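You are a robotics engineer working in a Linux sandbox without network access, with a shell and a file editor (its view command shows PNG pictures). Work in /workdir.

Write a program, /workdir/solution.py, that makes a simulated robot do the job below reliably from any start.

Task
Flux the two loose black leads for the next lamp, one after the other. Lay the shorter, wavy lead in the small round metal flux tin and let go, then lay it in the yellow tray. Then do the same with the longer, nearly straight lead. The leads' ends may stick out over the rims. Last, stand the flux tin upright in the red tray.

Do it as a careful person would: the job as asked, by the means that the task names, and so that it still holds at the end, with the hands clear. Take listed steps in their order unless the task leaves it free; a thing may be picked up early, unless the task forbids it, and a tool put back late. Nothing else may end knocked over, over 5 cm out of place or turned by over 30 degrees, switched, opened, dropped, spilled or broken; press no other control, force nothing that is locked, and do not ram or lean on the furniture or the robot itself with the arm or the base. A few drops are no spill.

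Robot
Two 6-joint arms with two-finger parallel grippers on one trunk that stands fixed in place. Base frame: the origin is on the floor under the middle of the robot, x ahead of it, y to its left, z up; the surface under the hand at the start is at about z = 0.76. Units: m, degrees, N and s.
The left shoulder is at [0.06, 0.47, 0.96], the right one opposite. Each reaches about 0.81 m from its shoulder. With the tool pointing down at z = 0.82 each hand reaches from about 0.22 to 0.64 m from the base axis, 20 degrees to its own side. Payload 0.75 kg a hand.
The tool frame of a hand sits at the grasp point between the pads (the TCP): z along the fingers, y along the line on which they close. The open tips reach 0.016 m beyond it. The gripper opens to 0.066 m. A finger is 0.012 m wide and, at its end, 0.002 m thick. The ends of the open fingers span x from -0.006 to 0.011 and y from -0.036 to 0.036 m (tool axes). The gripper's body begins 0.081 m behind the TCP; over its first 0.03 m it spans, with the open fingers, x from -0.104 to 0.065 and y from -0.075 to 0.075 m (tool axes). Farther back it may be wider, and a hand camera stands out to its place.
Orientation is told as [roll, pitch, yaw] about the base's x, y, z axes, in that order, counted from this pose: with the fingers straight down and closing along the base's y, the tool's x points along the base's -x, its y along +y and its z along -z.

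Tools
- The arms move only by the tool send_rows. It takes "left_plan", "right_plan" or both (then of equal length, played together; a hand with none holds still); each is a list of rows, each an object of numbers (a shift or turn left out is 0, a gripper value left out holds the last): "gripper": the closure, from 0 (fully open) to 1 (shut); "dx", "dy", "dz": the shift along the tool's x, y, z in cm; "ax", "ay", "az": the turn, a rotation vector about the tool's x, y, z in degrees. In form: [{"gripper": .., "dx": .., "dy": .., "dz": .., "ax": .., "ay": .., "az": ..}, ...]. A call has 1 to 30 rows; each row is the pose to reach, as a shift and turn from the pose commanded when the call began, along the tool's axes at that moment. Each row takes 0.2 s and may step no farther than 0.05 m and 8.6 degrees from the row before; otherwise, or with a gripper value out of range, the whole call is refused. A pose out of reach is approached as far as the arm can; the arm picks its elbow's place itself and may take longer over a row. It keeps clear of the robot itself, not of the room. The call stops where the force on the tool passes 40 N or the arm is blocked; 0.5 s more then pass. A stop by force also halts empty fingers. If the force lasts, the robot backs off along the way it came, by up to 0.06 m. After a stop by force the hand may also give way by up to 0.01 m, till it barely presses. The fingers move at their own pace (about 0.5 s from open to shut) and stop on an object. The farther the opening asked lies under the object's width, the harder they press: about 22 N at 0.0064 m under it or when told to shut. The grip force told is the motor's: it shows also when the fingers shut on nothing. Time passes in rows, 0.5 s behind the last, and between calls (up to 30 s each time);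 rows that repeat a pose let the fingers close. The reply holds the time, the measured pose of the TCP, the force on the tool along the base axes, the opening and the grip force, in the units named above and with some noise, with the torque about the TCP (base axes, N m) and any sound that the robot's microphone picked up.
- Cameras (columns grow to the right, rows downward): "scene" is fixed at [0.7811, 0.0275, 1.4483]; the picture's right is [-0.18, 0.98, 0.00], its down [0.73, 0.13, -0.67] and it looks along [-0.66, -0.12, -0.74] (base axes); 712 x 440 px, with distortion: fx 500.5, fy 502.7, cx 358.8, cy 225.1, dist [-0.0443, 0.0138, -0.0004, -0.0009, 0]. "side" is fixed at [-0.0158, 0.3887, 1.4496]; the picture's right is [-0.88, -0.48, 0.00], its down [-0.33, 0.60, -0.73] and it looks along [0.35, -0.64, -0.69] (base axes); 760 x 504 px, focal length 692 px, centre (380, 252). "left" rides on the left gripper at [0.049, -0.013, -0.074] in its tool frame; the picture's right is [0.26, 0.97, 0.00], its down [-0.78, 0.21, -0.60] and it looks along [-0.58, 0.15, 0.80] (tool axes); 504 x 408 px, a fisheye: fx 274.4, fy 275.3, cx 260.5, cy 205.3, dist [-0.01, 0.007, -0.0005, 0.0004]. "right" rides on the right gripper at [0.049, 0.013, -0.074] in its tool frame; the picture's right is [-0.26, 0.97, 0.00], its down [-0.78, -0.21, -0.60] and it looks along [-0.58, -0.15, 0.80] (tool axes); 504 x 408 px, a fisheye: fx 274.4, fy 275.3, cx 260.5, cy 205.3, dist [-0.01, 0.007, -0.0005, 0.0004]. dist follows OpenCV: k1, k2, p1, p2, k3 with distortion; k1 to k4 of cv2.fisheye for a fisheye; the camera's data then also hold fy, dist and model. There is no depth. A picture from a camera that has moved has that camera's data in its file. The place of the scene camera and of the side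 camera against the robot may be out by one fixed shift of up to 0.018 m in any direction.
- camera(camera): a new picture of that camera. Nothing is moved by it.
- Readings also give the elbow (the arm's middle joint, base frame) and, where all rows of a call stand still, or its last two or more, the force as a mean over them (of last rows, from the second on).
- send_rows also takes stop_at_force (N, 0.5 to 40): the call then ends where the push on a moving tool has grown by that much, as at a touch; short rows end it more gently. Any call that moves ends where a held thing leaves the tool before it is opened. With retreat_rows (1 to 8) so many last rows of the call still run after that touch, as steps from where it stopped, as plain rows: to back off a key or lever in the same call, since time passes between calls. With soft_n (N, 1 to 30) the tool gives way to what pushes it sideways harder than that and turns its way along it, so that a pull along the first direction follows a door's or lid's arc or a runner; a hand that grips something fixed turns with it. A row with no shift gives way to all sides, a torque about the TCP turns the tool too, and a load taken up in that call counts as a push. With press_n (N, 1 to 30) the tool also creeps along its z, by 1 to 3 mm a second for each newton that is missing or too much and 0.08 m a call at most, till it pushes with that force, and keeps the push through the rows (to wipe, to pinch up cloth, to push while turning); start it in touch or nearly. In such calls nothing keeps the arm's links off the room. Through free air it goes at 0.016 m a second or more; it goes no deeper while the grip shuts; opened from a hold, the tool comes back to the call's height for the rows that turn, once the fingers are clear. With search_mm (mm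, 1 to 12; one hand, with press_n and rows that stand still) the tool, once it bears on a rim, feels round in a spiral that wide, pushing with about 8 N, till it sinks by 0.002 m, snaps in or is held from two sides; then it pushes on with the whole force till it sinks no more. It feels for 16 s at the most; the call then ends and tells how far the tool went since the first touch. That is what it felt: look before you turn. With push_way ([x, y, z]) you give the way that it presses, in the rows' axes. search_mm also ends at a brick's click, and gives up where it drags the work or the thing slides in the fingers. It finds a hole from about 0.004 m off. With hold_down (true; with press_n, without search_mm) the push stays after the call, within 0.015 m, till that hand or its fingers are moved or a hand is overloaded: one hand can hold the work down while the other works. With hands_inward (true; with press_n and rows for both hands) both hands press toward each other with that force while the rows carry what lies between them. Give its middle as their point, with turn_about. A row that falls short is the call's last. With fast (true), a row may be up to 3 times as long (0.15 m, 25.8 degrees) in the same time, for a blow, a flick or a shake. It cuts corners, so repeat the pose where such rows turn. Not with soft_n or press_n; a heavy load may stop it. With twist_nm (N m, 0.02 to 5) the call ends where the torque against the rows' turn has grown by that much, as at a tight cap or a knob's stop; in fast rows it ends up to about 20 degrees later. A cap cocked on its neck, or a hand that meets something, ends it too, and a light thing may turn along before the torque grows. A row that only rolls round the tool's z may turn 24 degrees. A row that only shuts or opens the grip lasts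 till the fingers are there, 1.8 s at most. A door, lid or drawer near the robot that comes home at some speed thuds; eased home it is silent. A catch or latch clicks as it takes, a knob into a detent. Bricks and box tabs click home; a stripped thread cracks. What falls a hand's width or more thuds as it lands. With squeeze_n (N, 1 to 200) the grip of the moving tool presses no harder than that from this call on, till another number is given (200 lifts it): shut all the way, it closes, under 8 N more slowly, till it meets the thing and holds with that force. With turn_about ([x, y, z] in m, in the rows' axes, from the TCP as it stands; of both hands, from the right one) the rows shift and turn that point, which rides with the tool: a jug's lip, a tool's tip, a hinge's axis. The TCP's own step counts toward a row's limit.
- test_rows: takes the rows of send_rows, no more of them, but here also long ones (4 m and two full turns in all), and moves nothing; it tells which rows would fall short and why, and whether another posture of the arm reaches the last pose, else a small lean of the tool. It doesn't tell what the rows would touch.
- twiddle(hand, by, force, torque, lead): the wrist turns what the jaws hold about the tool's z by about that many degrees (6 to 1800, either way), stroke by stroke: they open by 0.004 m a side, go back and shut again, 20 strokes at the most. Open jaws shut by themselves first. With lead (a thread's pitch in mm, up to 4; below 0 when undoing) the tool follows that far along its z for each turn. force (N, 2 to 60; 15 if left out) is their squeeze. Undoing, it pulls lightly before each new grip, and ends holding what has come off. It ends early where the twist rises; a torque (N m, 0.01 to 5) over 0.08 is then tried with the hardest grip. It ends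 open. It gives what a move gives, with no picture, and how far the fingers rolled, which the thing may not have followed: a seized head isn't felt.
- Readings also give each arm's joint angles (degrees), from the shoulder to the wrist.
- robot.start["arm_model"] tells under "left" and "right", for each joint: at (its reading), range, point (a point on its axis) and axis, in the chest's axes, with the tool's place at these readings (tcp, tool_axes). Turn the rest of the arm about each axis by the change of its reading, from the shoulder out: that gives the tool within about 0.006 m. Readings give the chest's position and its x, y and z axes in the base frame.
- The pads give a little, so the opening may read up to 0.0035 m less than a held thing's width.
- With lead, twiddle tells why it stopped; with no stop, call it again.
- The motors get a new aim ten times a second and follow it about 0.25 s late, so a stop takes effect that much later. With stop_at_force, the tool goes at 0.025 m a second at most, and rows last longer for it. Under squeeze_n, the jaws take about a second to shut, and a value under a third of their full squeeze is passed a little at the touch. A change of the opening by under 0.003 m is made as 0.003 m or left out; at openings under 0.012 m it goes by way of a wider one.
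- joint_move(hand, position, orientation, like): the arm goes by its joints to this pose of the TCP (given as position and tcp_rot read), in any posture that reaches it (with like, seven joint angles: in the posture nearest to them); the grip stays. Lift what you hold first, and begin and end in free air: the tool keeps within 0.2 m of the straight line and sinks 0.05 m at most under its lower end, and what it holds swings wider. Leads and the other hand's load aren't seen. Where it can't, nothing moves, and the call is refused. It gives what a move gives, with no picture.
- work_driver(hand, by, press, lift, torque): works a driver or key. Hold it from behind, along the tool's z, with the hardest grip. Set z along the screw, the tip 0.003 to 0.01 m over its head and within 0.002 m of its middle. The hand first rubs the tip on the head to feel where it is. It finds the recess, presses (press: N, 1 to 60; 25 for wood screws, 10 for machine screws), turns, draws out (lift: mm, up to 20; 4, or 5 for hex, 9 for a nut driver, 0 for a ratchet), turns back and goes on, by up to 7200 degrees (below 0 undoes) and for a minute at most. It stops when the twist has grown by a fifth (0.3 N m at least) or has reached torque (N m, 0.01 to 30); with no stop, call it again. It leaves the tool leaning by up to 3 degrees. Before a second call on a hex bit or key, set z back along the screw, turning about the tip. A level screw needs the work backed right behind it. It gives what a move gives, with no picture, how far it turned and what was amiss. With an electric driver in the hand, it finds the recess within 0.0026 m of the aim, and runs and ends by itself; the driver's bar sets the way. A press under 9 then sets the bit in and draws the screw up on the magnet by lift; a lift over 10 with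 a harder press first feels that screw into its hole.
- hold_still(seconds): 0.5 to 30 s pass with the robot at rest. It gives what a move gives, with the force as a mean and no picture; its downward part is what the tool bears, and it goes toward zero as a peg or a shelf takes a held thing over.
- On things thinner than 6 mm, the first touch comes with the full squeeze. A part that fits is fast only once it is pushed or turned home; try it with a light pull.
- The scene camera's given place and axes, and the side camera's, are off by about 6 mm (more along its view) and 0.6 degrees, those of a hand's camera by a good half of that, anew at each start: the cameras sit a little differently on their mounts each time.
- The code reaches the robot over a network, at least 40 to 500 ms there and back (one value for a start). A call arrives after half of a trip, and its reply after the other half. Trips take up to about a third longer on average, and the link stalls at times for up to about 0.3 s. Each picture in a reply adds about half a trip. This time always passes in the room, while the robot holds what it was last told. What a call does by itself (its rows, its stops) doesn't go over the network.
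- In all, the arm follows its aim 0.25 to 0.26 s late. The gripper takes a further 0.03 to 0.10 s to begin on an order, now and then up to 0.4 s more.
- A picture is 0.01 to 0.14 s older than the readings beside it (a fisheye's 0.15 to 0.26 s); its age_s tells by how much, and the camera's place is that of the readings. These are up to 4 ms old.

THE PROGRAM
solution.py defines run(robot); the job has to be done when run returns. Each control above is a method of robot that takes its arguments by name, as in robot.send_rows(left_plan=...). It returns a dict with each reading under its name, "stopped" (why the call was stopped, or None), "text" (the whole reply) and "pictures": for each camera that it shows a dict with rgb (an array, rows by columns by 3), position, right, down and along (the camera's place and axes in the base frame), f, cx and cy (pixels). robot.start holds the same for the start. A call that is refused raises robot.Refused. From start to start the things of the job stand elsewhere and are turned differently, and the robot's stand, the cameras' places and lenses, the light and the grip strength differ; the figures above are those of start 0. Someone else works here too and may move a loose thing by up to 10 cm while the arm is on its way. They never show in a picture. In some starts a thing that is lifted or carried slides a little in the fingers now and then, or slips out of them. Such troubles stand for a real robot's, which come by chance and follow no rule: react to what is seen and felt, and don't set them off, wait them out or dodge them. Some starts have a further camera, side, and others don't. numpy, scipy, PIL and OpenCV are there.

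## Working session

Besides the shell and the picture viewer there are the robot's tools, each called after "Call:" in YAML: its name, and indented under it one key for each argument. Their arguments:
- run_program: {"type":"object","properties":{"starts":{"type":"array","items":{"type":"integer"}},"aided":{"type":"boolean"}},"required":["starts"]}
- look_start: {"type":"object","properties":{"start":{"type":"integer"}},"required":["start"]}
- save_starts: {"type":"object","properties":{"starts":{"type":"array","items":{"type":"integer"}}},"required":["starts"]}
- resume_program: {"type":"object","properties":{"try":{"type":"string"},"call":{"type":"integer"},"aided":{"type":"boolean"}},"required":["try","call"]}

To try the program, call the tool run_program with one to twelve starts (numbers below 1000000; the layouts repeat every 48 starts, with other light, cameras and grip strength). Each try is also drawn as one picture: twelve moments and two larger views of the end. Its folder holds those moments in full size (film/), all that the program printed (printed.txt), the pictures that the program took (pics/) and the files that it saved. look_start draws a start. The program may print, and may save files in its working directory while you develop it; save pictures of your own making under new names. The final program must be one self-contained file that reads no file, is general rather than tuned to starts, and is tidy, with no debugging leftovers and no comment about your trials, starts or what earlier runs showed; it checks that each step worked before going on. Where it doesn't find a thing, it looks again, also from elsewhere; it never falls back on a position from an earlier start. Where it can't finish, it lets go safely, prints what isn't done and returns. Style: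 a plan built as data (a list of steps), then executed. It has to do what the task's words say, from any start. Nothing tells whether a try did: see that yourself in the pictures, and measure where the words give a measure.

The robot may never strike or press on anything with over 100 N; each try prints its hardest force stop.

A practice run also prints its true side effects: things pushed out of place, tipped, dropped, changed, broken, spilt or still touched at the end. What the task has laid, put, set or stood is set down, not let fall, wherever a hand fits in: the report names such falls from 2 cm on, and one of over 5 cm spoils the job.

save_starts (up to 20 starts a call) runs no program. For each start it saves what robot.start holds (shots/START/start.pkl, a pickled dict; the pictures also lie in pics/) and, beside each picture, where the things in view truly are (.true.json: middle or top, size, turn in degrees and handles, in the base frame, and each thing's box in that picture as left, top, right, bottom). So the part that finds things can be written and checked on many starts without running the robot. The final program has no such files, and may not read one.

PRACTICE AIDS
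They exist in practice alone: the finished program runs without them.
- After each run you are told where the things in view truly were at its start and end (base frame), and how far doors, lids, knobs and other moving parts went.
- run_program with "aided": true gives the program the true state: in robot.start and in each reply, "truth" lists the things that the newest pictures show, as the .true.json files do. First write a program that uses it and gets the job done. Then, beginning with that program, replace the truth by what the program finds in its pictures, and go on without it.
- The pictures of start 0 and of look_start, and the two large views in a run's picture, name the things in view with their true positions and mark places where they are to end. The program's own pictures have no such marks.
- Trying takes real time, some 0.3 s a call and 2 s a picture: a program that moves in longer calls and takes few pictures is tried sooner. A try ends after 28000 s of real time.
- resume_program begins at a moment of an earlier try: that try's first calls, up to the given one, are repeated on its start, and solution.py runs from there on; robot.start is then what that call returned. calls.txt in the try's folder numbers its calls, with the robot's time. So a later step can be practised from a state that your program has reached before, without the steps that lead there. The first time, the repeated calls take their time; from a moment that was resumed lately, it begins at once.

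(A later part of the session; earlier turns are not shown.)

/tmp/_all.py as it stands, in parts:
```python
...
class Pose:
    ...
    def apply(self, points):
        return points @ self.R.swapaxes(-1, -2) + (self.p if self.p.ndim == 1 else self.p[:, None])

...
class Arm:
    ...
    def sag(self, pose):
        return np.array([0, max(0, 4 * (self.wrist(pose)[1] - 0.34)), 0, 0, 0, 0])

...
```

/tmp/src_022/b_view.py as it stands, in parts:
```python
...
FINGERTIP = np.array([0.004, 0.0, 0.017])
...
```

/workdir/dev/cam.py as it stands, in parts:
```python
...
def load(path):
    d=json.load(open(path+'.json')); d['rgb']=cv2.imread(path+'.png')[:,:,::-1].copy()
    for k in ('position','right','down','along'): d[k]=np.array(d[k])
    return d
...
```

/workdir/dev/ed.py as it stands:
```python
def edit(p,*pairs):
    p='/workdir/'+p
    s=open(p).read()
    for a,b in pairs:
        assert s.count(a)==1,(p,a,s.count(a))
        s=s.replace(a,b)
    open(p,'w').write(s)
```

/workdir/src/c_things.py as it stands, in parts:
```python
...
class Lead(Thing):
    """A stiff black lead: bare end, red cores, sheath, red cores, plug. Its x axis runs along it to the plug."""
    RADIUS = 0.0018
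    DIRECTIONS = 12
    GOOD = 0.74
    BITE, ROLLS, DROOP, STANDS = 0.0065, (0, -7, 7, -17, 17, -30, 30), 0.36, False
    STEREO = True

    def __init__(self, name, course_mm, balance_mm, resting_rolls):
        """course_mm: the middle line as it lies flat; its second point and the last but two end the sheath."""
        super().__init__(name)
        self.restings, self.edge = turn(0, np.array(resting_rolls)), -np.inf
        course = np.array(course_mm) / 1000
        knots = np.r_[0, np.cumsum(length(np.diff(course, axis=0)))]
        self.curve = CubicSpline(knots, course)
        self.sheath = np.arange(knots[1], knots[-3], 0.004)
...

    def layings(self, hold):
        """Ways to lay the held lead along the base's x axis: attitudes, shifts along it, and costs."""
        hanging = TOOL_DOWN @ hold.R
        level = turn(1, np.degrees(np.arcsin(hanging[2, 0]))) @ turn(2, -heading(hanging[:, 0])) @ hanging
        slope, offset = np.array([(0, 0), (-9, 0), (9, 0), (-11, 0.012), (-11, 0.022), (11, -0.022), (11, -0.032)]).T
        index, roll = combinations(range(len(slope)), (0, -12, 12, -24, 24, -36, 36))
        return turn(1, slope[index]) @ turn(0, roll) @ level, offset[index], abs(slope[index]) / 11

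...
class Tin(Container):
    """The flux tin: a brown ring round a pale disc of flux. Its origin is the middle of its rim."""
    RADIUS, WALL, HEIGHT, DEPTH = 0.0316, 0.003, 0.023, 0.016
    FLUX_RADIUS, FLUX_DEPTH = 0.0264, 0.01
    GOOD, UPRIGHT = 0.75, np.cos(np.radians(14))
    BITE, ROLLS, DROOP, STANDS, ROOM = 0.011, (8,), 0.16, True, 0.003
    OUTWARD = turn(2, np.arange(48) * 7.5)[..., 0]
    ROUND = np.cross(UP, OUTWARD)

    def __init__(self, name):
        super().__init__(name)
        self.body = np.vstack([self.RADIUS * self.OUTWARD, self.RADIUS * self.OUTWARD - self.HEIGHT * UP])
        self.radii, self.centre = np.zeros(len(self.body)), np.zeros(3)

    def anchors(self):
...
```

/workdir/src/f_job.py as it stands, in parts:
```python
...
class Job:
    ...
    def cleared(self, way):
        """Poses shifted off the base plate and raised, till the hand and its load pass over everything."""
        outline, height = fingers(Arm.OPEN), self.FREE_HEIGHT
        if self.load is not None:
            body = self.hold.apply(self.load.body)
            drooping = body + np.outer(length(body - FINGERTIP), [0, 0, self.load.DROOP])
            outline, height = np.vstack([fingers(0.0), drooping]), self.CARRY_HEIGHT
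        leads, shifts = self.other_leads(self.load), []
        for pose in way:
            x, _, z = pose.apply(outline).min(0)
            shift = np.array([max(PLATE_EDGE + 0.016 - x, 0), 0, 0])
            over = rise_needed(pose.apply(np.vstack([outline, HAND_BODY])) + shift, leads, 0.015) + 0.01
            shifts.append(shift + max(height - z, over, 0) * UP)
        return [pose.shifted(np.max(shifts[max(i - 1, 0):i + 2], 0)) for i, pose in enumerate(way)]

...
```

```bash
cd /workdir; cat src/z_debug.py; cat dev/audit.py; cat dev/lib.py; ls runs | tail -30
```

```text
# ---- development logging (not part of the final program)
import pickle as _pk, time as _time, traceback as _tb
np.set_printoptions(suppress=True, linewidth=220, precision=4)
_S = dict(robot=None, truth={}, n=0, t=0.0, calls=0, pics=0, views=[], job=None)
_NAMES = {'wavy lead': 'threaded housing wire', 'straight lead': 'connector lead', 'flux tin': 'flux tin', 'yellow tray': 'yellow parts tray', 'red tray': 'red scrap tray'}
def _log(*a):
    with open('log.txt', 'a') as f: print(f"[{_S['calls']:3d} {_S['t']:5.1f}]", *a, file=f)
def _ps(p): return f"({p.p[0]*1000:.0f},{p.p[1]*1000:.0f},{p.p[2]*1000:.1f}) rpy{Rotation.from_matrix(p.R).as_euler('xyz', degrees=True).round(0)}"
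def _ts(p): return _ps(Pose(p.p, p.R @ TOOL_DOWN))
def _tr(th):
    t = _S['truth'].get(_NAMES.get(th.name))
    return '' if t is None else f"TRUE {(np.array(t['centre'])*1000).round(0)} yaw {t.get('yaw')} tilt {t.get('tilt')} z {t.get('foot_top_z')}"
class _Robot:
    def __init__(self, r): self._r = r; self.start = r.start; self.Refused = r.Refused; self._note(r.start)
    def _note(self, reply):
        _S['t'] = reply.get('t', _S['t'])
        if reply.get('pictures'): _S['truth'] = {t['name']: t for t in reply.get('truth') or []}
    def __getattr__(self, name):
        f = getattr(self._r, name)
        def g(**kw):
            reply = f(**kw); _S['calls'] += 1; self._note(reply)
            if name == 'camera': _S['pics'] += 1
            if name == 'send_rows':
                extra = [k for k in reply if not k.startswith(('left_', 'right_', 'chest')) and k not in ('t', 'text', 'stopped', 'pictures', 'truth') and 'joints allow' not in k]
                if extra or reply['stopped'] or 'short' in reply['text']: _log('   REPLY', reply['stopped'], {k: reply[k] for k in extra})
            return reply
        return g
def _draw(view, thing, pose, tag):
    im = np.ascontiguousarray(np.asarray(view.lens['rgb'])[:, :, ::-1])
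    if view.fisheye:
        cs, _ = cv2.findContours((view.clear > 0.5).astype(np.uint8), cv2.RETR_LIST, cv2.CHAIN_APPROX_SIMPLE); cv2.drawContours(im, cs, -1, (255, 128, 0), 1)
    for th, po, col in [(c, c.pose, (255, 255, 0)) for c in _S['job'].containers if c.pose is not None and c is not thing] + [(thing, pose, (0, 255, 0))]:
        if isinstance(th, Tray):
            pts = np.c_[np.array([[1, 1], [1, -1], [-1, -1], [-1, 1], [1, 1]]) * th.HALF, np.zeros(5)]; pts = np.vstack([np.linspace(a, b, 10) for a, b in zip(pts, pts[1:])])
        else: pts = th.body[:48:2] if isinstance(th, Tin) else th.body[::4]
        for p in view.project(po.apply(pts)):
            if np.all(abs(p) < 5000): cv2.circle(im, (int(round(p[0])), int(round(p[1]))), 1, col, -1)
    _S['n'] += 1; name = f"v{_S['n']:02d}"
    cv2.putText(im, f'{name} {tag}', (4, 16), 0, 0.5, (0, 255, 255), 2); cv2.imwrite(name + '.jpg', im, [cv2.IMWRITE_JPEG_QUALITY, 92])
    return name
def _pack(v): return dict(lens={k: x for k, x in v.lens.items() if k != 'rgb'}, png=cv2.imencode('.png', np.asarray(v.lens['rgb']))[1], eye=v.eye, clear=np.packbits(v.clear > 0.5))
def _wrap_seeing(cls, name):
    f = getattr(cls, name)
    def g(self, views, *a):
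        t0 = _time.process_time(); before = self.pose; s = f(self, views, *a); vs = views if isinstance(views, list) else [views]
        n = _draw(vs[0], self, s.pose, f'{name} {self.name} q{s.quality:.2f} s{s.seen:.2f}')
        _S['views'].append(dict(id=n, kind=name, thing=self.name, before=(before.p, before.R), after=(s.pose.p, s.pose.R), views=[_pack(v) for v in vs], truth=_S['truth'],
                                containers={c.name: (c.pose.p, c.pose.R) for c in _S['job'].containers if c.pose is not None}))
        _log(f'  {n} {name} {self.name} q{s.quality:.2f} s{s.seen:.2f} {_ps(s.pose)} d{((s.pose.p-before.p)*1000).round(0)} {_time.process_time()-t0:.1f}s', _tr(self))
        return s
    setattr(cls, name, g)
for _c in (Lead, Container):
    for _n in ('examine', 'follow'): _wrap_seeing(_c, _n)
def _wrap(cls, name, pre=None, post=None):
    f = getattr(cls, name)
    def g(self, *a, **k):
        if pre: pre(self, *a, **k)
        r = f(self, *a, **k)
        if post: post(self, r, *a, **k)
        return r
    setattr(cls, name, g)
def _follow_post(arm, r, way, opening=None):
    if way:
        e = (arm.pose.p - way[-1].p) * 1000
        if length(e) > 3: _log(f'   move {arm.side[0]} n={len(way)} err {e.round(1)} at {_ts(arm.pose)} q{arm.joints(arm.pose).round(0)}')
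_wrap(Arm, 'follow', post=_follow_post)
_trace = []
_wrap(Arm, 'send', post=lambda a, r, *x, **k: _trace.append(f'{a.pose.p[2]*1000:.1f}/{a.push:.0f}'))
_wrap(Arm, 'sink', pre=lambda a, d: (_trace.clear(), _trace.append(f'{a.pose.p[2]*1000:.1f}/{a.push:.0f}')), post=lambda a, r, d: _log(f'   sink {d*1000:.0f} touch={r} tipz={a.pose.apply(FINGERTIP)[2]*1000:.1f}', ' '.join(_trace)))
_wrap(Arm, 'grip', post=lambda a, r, o: _log(f'   grip {o} -> {a.width} push {a.push} z {a.pose.p[2]*1000:.1f}'))
_wrap(Job, 'perform', pre=lambda j, s: _log(f'STEP {s}'), post=lambda j, r, s: _log(f' result {r}'))
_wrap(Job, 'take', pre=lambda j, th, g: _log(f' take {g.arm.side} cost {g.cost:.1f} {_ts(g.tool)} open {g.opening} grounded {g.grounded} anchor {((th.pose.inverse() @ g.tool).apply(FINGERTIP)*1000).round(0)}'))
_wrap(Job, 'lay_down', pre=lambda j, r: _log(f' lay cost {r.cost:.1f} {_ts(r.tool)} open {r.opening} thing {_ps(r.tool @ j.hold)} width {j.arm.width}'))
_wrap(Job, '__init__', pre=lambda j, *a: _S.update(job=j), post=lambda j, r, robot, leads, cs: [_log(f'start {t.name}', None if t.pose is None else _ps(t.pose)) for t in leads + cs])
_wrap(Job, 'check_load', pre=lambda j, *a: j.arm.width < 0.002 and _log(f'   thin {j.arm.width}'))
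_wrap(Job, 'close_look', post=lambda j, r, th: r[1] and _log(f'   rise {r[1]*1000:.1f}'))
_finit = Failed.__init__
def _failed(self, *a): _finit(self, *a); _log(' FAILED', *a)
Failed.__init__ = _failed
_run = run
def run(robot):
    t0 = _time.time()
    try: _run(_Robot(robot))
    except Exception: _log(_tb.format_exc()); raise
    finally:
        _pk.dump(_S['views'], open('views.pkl', 'wb')); print(f"calls {_S['calls']} pics {_S['pics']} t {_S['t']} real {_time.time()-t0:.0f}")
import sys,glob,pickle,re,numpy as np
N={'wavy lead':'threaded housing wire','straight lead':'connector lead','flux tin':'flux tin','yellow tray':'yellow parts tray','red tray':'red scrap tray'}
for d in sorted(glob.glob('/workdir/runs/'+sys.argv[1]+'*')):
    V={e['id']:e for e in pickle.load(open(d+'/views.pkl','rb'))}
    out=[]; last={}; known={}; step=None; ev=''
    for line in open(d+'/log.txt'):
        m=re.search(r'STEP the (\w+).* into the (\w+)',line)
        if m: step=m.groups(); out.append(f'\n  {step[0][0]}>{step[1][0]}:')
        if ' take ' in line: out.append('T'+line.split(' take ')[1][0])
        if ' lay ' in line: out.append('L')
        if 'FAILED' in line: out.append('!'+line.split('FAILED')[1].strip().replace('the ','').replace(' lead','')[:22]+'!')
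        if 'thud' in line: out.append('THUD')
        m=re.search(r'(v\d+) (examine|follow) (\w+ \w+) q(\S+)',line)
        if m:
            t=V[m[1]]['truth']
            if float(m[4])<0.75: out.append(f'{m[1]}q{m[4]}')
            for n in ('flux tin','yellow tray','red tray'):
                if N[n] in t:
                    c=np.array(t[N[n]]['centre'])
                    if n in last and np.linalg.norm(c-last[n])>0.0045 and not (n=='flux tin' and step[0]=='flux'): out.append(f'[{m[1]} {n[0]} moved {np.linalg.norm(c-last[n])*1000:.0f}]')
                    last[n]=c
            known.update(t)
        if 'result True' in line and known:
            a=known.get({'wavy':N['wavy lead'],'straight':N['straight lead'],'flux':'flux tin'}[step[0]]); b=known.get({'flux':'flux tin','yellow':N['yellow tray'],'red':N['red tray']}[step[1]])
            if a and b: out.append(f"ok d{np.linalg.norm(np.subtract(a['centre'],b['centre'])[:2])*1000:.0f} z{a['centre'][2]*1000-760:.0f}({a['foot_top_z'][0]*1000-760:.0f}..{a['foot_top_z'][1]*1000-760:.0f})")
    s=' '.join(out); parts=s.split('\n')
    print(d.split('/')[-1],'|'.join(p.strip() for p in parts[1:]))
import glob,sys
sys.path.insert(0,'/workdir/dev')
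import cam as C
from mont import mont
_src=''.join(open(f).read() for f in sorted(glob.glob('/workdir/src/[a-y]_*.py')))
open('/tmp/_all.py','w').write(_src)
exec(compile(_src,'/tmp/_all.py','exec'))
np.set_printoptions(suppress=True,linewidth=200,precision=4)
WAVY=[[-70.3,1.0,2.9],[-59.1,-3.4,0.8],[-46.6,-8.2,-0.9],[-29.9,-12.7,-1.2],[-15.7,-13.4,-1.0],[-1.8,-10.7,0.2],[11.9,-4.8,1.4],[19.7,1.9,0.8],[22.9,9.6,-0.8],[28.4,15.1,-1.4],[40.5,14.5,-1.3],[51.1,9.9,1.2],[57.4,6.8,3.1],[67.6,1.0,5.0]]
STRAIGHT=[[-89.5,-4.1,-0.6],[-66.9,-1.1,-0.8],[-37.2,2.3,-1.0],[-11.4,3.7,-1.1],[14.2,3.7,-1.2],[40.6,2.1,-1.1],[63.2,-0.6,-0.3],[73.3,-1.9,0.3],[89.5,-4.1,1.1]]
def things():
    return {'threaded housing wire':Lead('wavy',WAVY,(5,-1,0),(0,180)),'connector lead':Lead('straight',STRAIGHT,(9,3,-1),(0,55,90,125,180)),'flux tin':Tin('tin'),'yellow parts tray':Tray('yellow',48),'red scrap tray':Tray('red',2)}
YOFF={'threaded housing wire':-3.7,'connector lead':166,'flux tin':0,'yellow parts tray':0,'red scrap tray':0}
def draw(im,view,thing,pose,col=(0,255,0),s=1):
    if isinstance(thing,Tray):
        pts=np.array([[1,1],[1,-1],[-1,-1],[-1,1],[1,1]])*thing.HALF; pts=np.c_[pts,np.zeros(5)]
        pts=np.vstack([np.linspace(a,b,10) for a,b in zip(pts,pts[1:])])
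    elif isinstance(thing,Tin): pts=thing.body[:48]
    else: pts=thing.body[::2]
    for p in view.project(pose.apply(pts)):
        if np.all(abs(p)<5000): cv2.circle(im,(int(round(p[0]*s+(s-1)/2)),int(round(p[1]*s+(s-1)/2))),1,col,-1)
def unpack(d):
    lens=dict(d['lens']); lens['rgb']=cv2.imdecode(d['png'],1)
    v=View(lens); v.eye=d['eye']; v.clear=np.unpackbits(d['clear'])[:v.clear.size].reshape(v.clear.shape).astype(np.float32); return v
def tin_crop(v,tin,pose,label,size=210,half=0.052):
    u=v.project(pose.p[None]-0.008*UP)[0]; r=half/v.pixel_size(pose.p); s=size/(2*r)
    M=np.array([[s,0,size/2-s*u[0]],[0,s,size/2-s*u[1]]])
    im=cv2.warpAffine(np.ascontiguousarray(np.asarray(v.lens['rgb'])[:,:,::-1]),M,(size,size),flags=cv2.INTER_CUBIC)
    for (pts,_),col in zip(tin.rings(v,pose),((255,0,255),(0,255,0))):
        for p in v.project(pts[::2]):
            q=M@np.r_[p,1]
            if np.all(abs(q)<5000): cv2.circle(im,(int(round(q[0])),int(round(q[1]))),1,col,-1)
    cv2.putText(im,label,(2,12),0,0.42,(0,255,255),1); return im
import pickle
TRUENAME={'wavy lead':'threaded housing wire','straight lead':'connector lead','flux tin':'flux tin','yellow tray':'yellow parts tray','red tray':'red scrap tray'}
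def entries(pattern='0[01]*',names=('wavy lead','straight lead'),kinds=('examine','follow')):
    for f in sorted(glob.glob(f'/workdir/runs/{pattern}/views.pkl')):
        for e in pickle.load(open(f,'rb')):
            if e['thing'] in names and e['kind'] in kinds:
                e['tag']=f.split('/')[-2].replace('_start','s')+e['id']; yield e
def containers_of(e):
    T=things(); out=[]
    for n,p in e['containers'].items():
        c=T[TRUENAME[n]]; c.pose=Pose(*p); out.append(c)
    return out
def correct(e,pose):
    t=e['truth'].get(TRUENAME[e['thing']])
    if t is None: return False
    ye=min(abs(wrap(heading(pose.R[:,0])-t['yaw']-s*YOFF[TRUENAME[e['thing']]],180)) for s in (1,-1))
    return bool(length(pose.p[:2]-t['centre'][:2])<0.024 and ye<16)
021_start73
021_start78
021_start79
021_start80
021_start81
023_start100
023_start102
023_start103
023_start15
023_start49
023_start96
023_start97
023_start98
024_start101
024_start104
024_start105
024_start15
024_start57
024_start58
024_start63
024_start99
025_start57
026_start24
027_start15
028_start57
029_start57
030_start57
031_start57
032_start57
033_start57
```

```bash
cd /workdir/dev; cat held.py; cat > t49.py <<'E'
import pickle,numpy as np
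np.set_printoptions(suppress=True,linewidth=200)
rows=pickle.load(open('/tmp/rows48.pkl','rb'))
for name in ('wavy lead','straight lead'):
  A=np.array([r[2:8] for r in rows if r[0]==name])
  print(name)
  for lo,hi in ((0,5),(5,10),(10,15),(15,20),(20,27),(27,35),(35,70)):
    B=A[(A[:,0]>=lo)&(A[:,0]<hi)]
    if len(B): print(f'  off {lo}-{hi} n={len(B)} low true-pred',np.percentile(B[:,2]-B[:,3],[0,5,25,50,95]).round(0),' com true-pred',np.percentile(B[:,4]-B[:,5],[0,5,50,95,100]).round(0),'com',np.percentile(B[:,4],[0,50,95,100]).round(0),'pred low',np.percentile(B[:,3],[0,50,100]).round(0))
E
python t49.py
```

```text
from lib import *
import re
CAM={'left':(np.array([[0.26,0.97,0],[-0.78,0.21,-0.6],[-0.58,0.15,0.8]]).T,[0.049,-0.013,-0.074]),'right':(np.array([[-0.26,0.97,0],[-0.78,-0.21,-0.6],[-0.58,-0.15,0.8]]).T,[0.049,0.013,-0.074])}
def parse(s):
    m=re.findall(r'\(([-\d.]+),([-\d.]+),([-\d.]+)\) rpy\[([^\]]*)\]',s)
    return [Pose(np.array(list(map(float,x[:3])))/1000,Rotation.from_euler('xyz',list(map(float,x[3].split())),degrees=True).as_matrix()) for x in m]
def held(pattern):
    for f in sorted(glob.glob(f'/workdir/runs/{pattern}/views.pkl')):
        E={e['id']:e for e in pickle.load(open(f,'rb'))}
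        lines=open(f.replace('views.pkl','log.txt')).read().split('\n')
        thing=side=None
        for i,l in enumerate(lines):
            m=re.search(r'STEP the (.*) into',l)
            if m: thing=m[1]
            m=re.search(r' take (left|right)',l)
            if m: side=m[1]; took=l
            m=re.search(r'(v\d+) follow (flux tin|yellow tray|red tray)',l)
            if m and 'lead' in thing and ' lay ' in lines[i+1]:
                tool,th=parse(lines[i+1]); tool=Pose(tool.p,tool.R@TOOL_DOWN); hold=tool.inverse()@th
                e=E[m[1]]; v=unpack(e['views'][0]); L=v.lens
                A=np.array([L['right'],L['down'],L['along']]).T; B,off=CAM[side]
                u,_,w=np.linalg.svd(A@np.linalg.inv(B)); R=u@w
                at=Pose(np.array(L['position'])-R@off,R)
                yield dict(tag=f.split('/')[-2].replace('_start','s')+m[1],thing=thing,target=m[2],side=side,view=v,tool=at,hold=hold,truth=e['truth'].get(TRUENAME[thing]),e=e,took=took)
wavy lead
  off 0-5 n=59 low true-pred [-10.  -8.  -5.  -3.   6.]  com true-pred [-16.  -9.  -4.  -1.   9.] com [810. 818. 827. 831.] pred low [808. 816. 821.]
  off 5-10 n=43 low true-pred [-15. -11.  -6.  -4.   5.]  com true-pred [-18. -12.  -5.   2.   6.] com [810. 818. 828. 831.] pred low [807. 816. 821.]
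  off 10-15 n=4 low true-pred [-4. -3. -2. -0.  4.]  com true-pred [-4. -3. -1.  4.  4.] com [811. 827. 831. 831.] pred low [811. 822. 823.]
  off 15-20 n=2 low true-pred [-8. -7. -7. -6. -5.]  com true-pred [-6. -6. -6. -5. -5.] com [819. 821. 823. 823.] pred low [818. 820. 821.]
  off 20-27 n=1 low true-pred [4. 4. 4. 4. 4.]  com true-pred [-6. -6. -6. -6. -6.] com [824. 824. 824. 824.] pred low [811. 811. 811.]
  off 27-35 n=7 low true-pred [-15. -15. -14.  -6.  -3.]  com true-pred [-15. -15. -14.  -2.  -1.] com [818. 825. 832. 834.] pred low [818. 829. 833.]
  off 35-70 n=4 low true-pred [-26. -25. -23. -20.  -7.]  com true-pred [-26. -25. -20.  -6.  -3.] com [816. 820. 828. 829.] pred low [823. 830. 834.]
straight lead
  off 0-5 n=65 low true-pred [-29. -24. -20. -12.  -6.]  com true-pred [-17. -12.  -5.  -2.   2.] com [823. 833. 846. 854.] pred low [814. 828. 833.]
  off 5-10 n=18 low true-pred [-28. -28. -15. -11.  -4.]  com true-pred [-19. -12.  -7.  -2.  -0.] com [824. 831. 848. 853.] pred low [821. 825. 834.]
  off 10-15 n=16 low true-pred [-27. -19. -11.  -8.  -5.]  com true-pred [-13.  -9.  -5.  -1.  -1.] com [822. 836. 849. 850.] pred low [819. 826. 835.]
  off 15-20 n=12 low true-pred [-20. -19. -15. -10.  -7.]  com true-pred [-15. -14.  -7.  -2.  -2.] com [818. 838. 851. 854.] pred low [822. 827. 836.]
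  off 20-27 n=1 low true-pred [-14. -14. -14. -14. -14.]  com true-pred [-11. -11. -11. -11. -11.] com [837. 837. 837. 837.] pred low [821. 821. 821.]
  off 27-35 n=2 low true-pred [-6. -6. -6. -5. -5.]  com true-pred [-6. -6. -5. -5. -5.] com [826. 829. 831. 831.] pred low [830. 832. 834.]
  off 35-70 n=5 low true-pred [-56. -53. -42. -21. -10.]  com true-pred [-44. -40. -20.  -6.  -5.] com [785. 815. 831. 831.] pred low [808. 814. 838.]
```

```bash
cd /workdir/dev; cat ed.py; python - <<'E'
from ed import edit
edit('src/c_things.py',
("    BITE, ROLLS, DROOP, STANDS = 0.0065, (0, -7, 7, -17, 17, -30, 30), 0.36, False\n    STEREO = True\n",
 "    BITE, ROLLS, STANDS, STEREO = 0.0065, (0, -7, 7, -17, 17, -30, 30), False, True\n"),
('''    def layings(self, hold):
        """Ways to lay the held lead''','''    def droop(self, hold):
        """The slope by which the held lead may sag: the farther from its balance it is pinched, the more."""
        return min(0.18 + 7 * abs(hold.apply(self.balance) - FINGERTIP)[0], 0.5)

    def layings(self, hold):
        """Ways to lay the held lead'''),
("    BITE, ROLLS, DROOP, STANDS, ROOM = 0.011, (8,), 0.16, True, 0.003\n","    BITE, ROLLS, STANDS, ROOM = 0.011, (8,), True, 0.003\n"),
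('''    def layings(self, hold):
        """Ways to stand the held tin''','''    def droop(self, hold):
        """The slope by which the held tin may sag."""
        return 0.16

    def layings(self, hold):
        """Ways to stand the held tin'''))
edit('src/f_job.py',
("[0, 0, self.load.DROOP])","[0, 0, self.load.droop(self.hold)])"),
("leads, 0.015) + 0.01\n","leads, 0.015) + 0.008\n"))
E
cd ..; sh dev/build.sh; awk 'length>120' src/[a-y]_*.py; cat src/b_view.py
```

```text
def edit(p,*pairs):
    p='/workdir/'+p
    s=open(p).read()
    for a,b in pairs:
        assert s.count(a)==1,(p,a,s.count(a))
        s=s.replace(a,b)
    open(p,'w').write(s)
1516 solution.py

# ---------------------------------------------------------------- pictures

# A finger's outline in the tool frame, y counted outward from its pad: down the outer edge, across the tip, up
# the inner edge. With the further corners it encloses the whole finger.
FINGER_OUTLINE = np.array([[16.0, 20.6, -20.9], [9.1, 0.2, 18.9], [-0.8, -0.3, 17.0], [-27.0, 7.2, -51.5]]) / 1000
FINGER_CORNERS = np.array([[27, 4, -38], [28, 28, -38], [26, 30, -52], [20, 32, -70], [20, 3, -70], [-29, 4, -70],
                           [-30, 32, -70]]) / 1000
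FINGERTIP = np.array([0.004, 0.0, 0.017])


def on_finger(points, side, opening):
    """Places points of the finger model on one finger (side -1 or 1), in the tool frame."""
    return (points + [0.0, opening / 2, 0.0]) * [1, side, 1]


class View:
    """A picture that tells the colour seen at points in space."""

    def __init__(self, picture):
        self.lens = picture
        self.eye = np.array(picture["position"], float)
        u, _, v = np.linalg.svd(np.array([picture["right"], picture["down"], picture["along"]], float))
        self.axes = u @ v
        self.rgb = cv2.GaussianBlur(np.asarray(picture["rgb"], np.float32), (0, 0), 0.6)
        self.clear = np.ones(self.rgb.shape[:2], np.float32)
        self.fisheye = picture.get("model") == "fisheye"
        if self.fisheye:
            rows, columns = np.indices(self.clear.shape)
            self.clear[np.hypot(columns - picture["cx"], rows - picture["cy"]) > picture["f"]] = 0

    def project(self, points):
        x, y, z = np.moveaxis((points - self.eye) @ self.axes.T, -1, 0)
        k = self.lens.get("dist", np.zeros(5))
        if self.fisheye:
            radius = np.hypot(x, y) + 1e-12
            angle = np.arctan2(radius, z)
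            scale = angle * np.polyval([k[3], k[2], k[1], k[0], 1.0], angle ** 2) / radius
            u, v = x * scale, y * scale
        else:
            x, y = (np.clip(c / np.maximum(z, 1e-6), -1.5, 1.5) for c in (x, y))
            r2 = x * x + y * y
            scale = np.polyval([k[4], k[1], k[0], 1.0], r2)
            u = x * scale + 2 * k[2] * x * y + k[3] * (r2 + 2 * x * x)
            v = y * scale + 2 * k[3] * x * y + k[2] * (r2 + 2 * y * y)
        f = self.lens["f"]
        return np.stack([u * f + self.lens["cx"], v * self.lens.get("fy", f) + self.lens["cy"]], -1)

    def colours(self, points):
        """The colours at a grid of points, and which of these points the picture shows."""
        pixels = self.project(points).astype(np.float32)
        return (cv2.remap(self.rgb, pixels, None, cv2.INTER_LINEAR, borderMode=cv2.BORDER_REPLICATE),
                cv2.remap(self.clear, pixels, None, cv2.INTER_LINEAR) > 0.99)

    def pixel_size(self, point):
        return length(point - self.eye) / self.lens["f"]

    def onto(self, points, height):
        """Where the rays to the points meet a level plane."""
        rays = points - self.eye
        return self.eye + rays * ((height - self.eye[2]) / rays[..., 2:])

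    def across(self, points, tangents):
        """Directions across a curve, as the camera sees it."""
        return unit(np.cross(tangents, points - self.eye))

    def profiles(self, points, directions, offsets):
        return self.colours(points[:, None] + directions[:, None] * np.asarray(offsets)[:, None])

    def hide(self, corners):
        """Marks what lies behind a convex body as not shown."""
        points = ((corners[:, None] + corners) / 2).reshape(-1, 3)
        hull = cv2.convexHull(self.project(points).round().astype(np.int32))
        cv2.fillConvexPoly(self.clear, hull, 0)
        cv2.polylines(self.clear, [hull], True, 0, 5)


class Plan:
    """A view laid out from above on a level plane, over a box of places and a margin round it."""

    def __init__(self, view, box, height, cell, margin):
        self.cell, self.height = cell, height
        self.margin = int(np.ceil(margin / cell))
        self.low = np.array(box[0], float)
        self.size = np.ceil((np.array(box[1]) - self.low) / cell).astype(int)
        x, y = np.meshgrid(*(self.low[i] + cell * np.arange(-self.margin, self.size[i] + self.margin)
                             for i in (0, 1)), indexing="ij")
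        self.rgb, self.seen = view.colours(np.dstack([x, y, np.full_like(x, height)]))
        self.middle = self.place(self.size / 2)

    def place(self, index):
        return np.append(self.low + self.cell * np.asarray(index), self.height)

    def inner(self, layer, shift=(0, 0)):
        """The part of a layer that lies over the box, shifted by whole cells."""
        i, j = self.margin + shift[0], self.margin + shift[1]
        return layer[i:i + self.size[0], j:j + self.size[1]]

    def total(self, layers, offsets):
        """For every place in the box, the sum of the layers' values, each at its offset from that place."""
        shifts = np.clip(np.round(offsets[:, :2] / self.cell), -self.margin, self.margin).astype(int)
        result = np.zeros(self.size, np.float32)
        for layer, shift in zip(layers, shifts):
            result += self.inner(layer, shift)
        return result

    def lines(self, channel, flank, count):
        """For each of some directions: the channel along a short line, and along its two flanks."""
        for angle in np.arange(count) * np.pi / count:
            along = np.array([np.sin(angle), np.cos(angle)])
            kernel = np.zeros((9, 9), np.float32)
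            cv2.line(kernel, *(np.round(4 + s * 2.4 * along).astype(int).tolist() for s in (-1, 1)), 1.0)
            line = cv2.filter2D(channel, -1, kernel / kernel.sum())
            shift = np.array([along[1], -along[0]]) * flank / self.cell
            yield line, *(cv2.warpAffine(line, np.c_[np.eye(2), s * shift], line.shape[1::-1],
                                         borderMode=cv2.BORDER_REPLICATE) for s in (-1, 1))


def direction_index(tangents, count):
    return np.round(np.arctan2(tangents[:, 1], tangents[:, 0]) * count / np.pi).astype(int) % count


def peak(scores):
    index = np.unravel_index(scores.argmax(), scores.shape)
    return float(scores[index]), index


def best_offsets(strength, offsets, reach):
    """For each profile: the offset of its strongest feature within reach, and that feature's strength."""
    best = (strength * (1 - 0.4 * (offsets / reach) ** 2) - (abs(offsets) > reach)).argmax(1)
    return offsets[best], strength[np.arange(len(best)), best]


def fit_pose(pose, measure, reaches, slack):
    """Moves a pose till its model lies on the features that are seen near it.

    measure(pose, reach) gives model points, directions, the features' offsets along these, and weights.
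    slack: how far the pose may well shift along, and turn about, the base axes.
    """
    stiffness = np.diag(0.001 / np.r_[slack[:3], np.radians(slack[3:])])
    total = np.zeros(6)
    for reach in reaches:
        points, directions, offsets, weights = measure(pose, reach)
        rows = np.hstack([directions, np.cross(points - pose.p, directions)])
        step = np.zeros(6)
        for scale in (1.0, 0.5, 0.25):
            w = weights / np.sqrt(1 + ((rows @ step - offsets) / (scale * reach)) ** 2)
            step = np.linalg.lstsq(np.vstack([rows * w[:, None], stiffness]),
                                   np.r_[offsets * w, -stiffness @ total], rcond=None)[0]
        total += step
        pose = Pose(pose.p + step[:3], spin(np.degrees(step[3:])) @ pose.R)
    return pose


def joined(parts):
    return tuple(np.concatenate(column) for column in zip(*parts))


def camera_shift(picture, tool, opening):
    """How far a hand's camera sits from its stated place (tool axes), judged by the fingers' outline.

    With it comes the share of that outline which stands out from the background, for the less distinct finger.
    """
    view = View(picture)
    pieces = [(0, np.linspace(0.35, 0.95, 12)), (1, np.linspace(0.25, 0.75, 4)), (2, np.linspace(0.03, 0.5, 12))]
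    edge = np.diff(FINGER_OUTLINE, axis=0)
    outline = np.vstack([FINGER_OUTLINE[i] + np.outer(part, edge[i]) for i, part in pieces])
    ahead = outline + np.vstack([np.outer(np.ones_like(part), edge[i]) for i, part in pieces])
    points, onward = (tool.apply(np.vstack([on_finger(c, side, opening) for side in (-1, 1)])) - tool.p
                      for c in (outline, ahead))
    tangents = (onward - points) * np.repeat([1, -1], len(outline))[:, None]

    def rise(pose, offsets, half):
        at = pose.apply(points)
        outward = view.across(at, tangents)
        inside, outside = (np.log(view.profiles(at, outward, offsets + s * half)[0].max(-1) + 20) for s in (-1, 1))
        return at, outward, outside - inside

    def measure(pose, reach):
        offsets = np.linspace(-reach, reach, 41)
        at, outward, strength = rise(pose, offsets, 0.0005)
        found, strength = best_offsets(strength, offsets, reach)
        return at, outward, found, 3 * ramp(strength, 0.1, 0.4)

    steps = np.arange(-0.009, 0.0091, 0.0015)
    guesses = [Pose(tool.p + np.array(shift) @ view.axes, np.eye(3))
               for shift in product(steps, steps, steps[::2] - 0.004)]
    guess = max(guesses, key=lambda pose: np.clip(rise(pose, np.zeros(1), 0.0013)[2], -1, 1).mean())
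    fitted = fit_pose(guess, measure, (0.003, 0.002, 0.0015, 0.001), (0.005,) * 3 + (0.01,) * 3)
    clarity = ramp(rise(fitted, np.zeros(1), 0.0007)[2], 0.1, 0.4).reshape(2, -1).mean(1).min()
    return tool.R.T @ (tool.p - fitted.p), clarity
```

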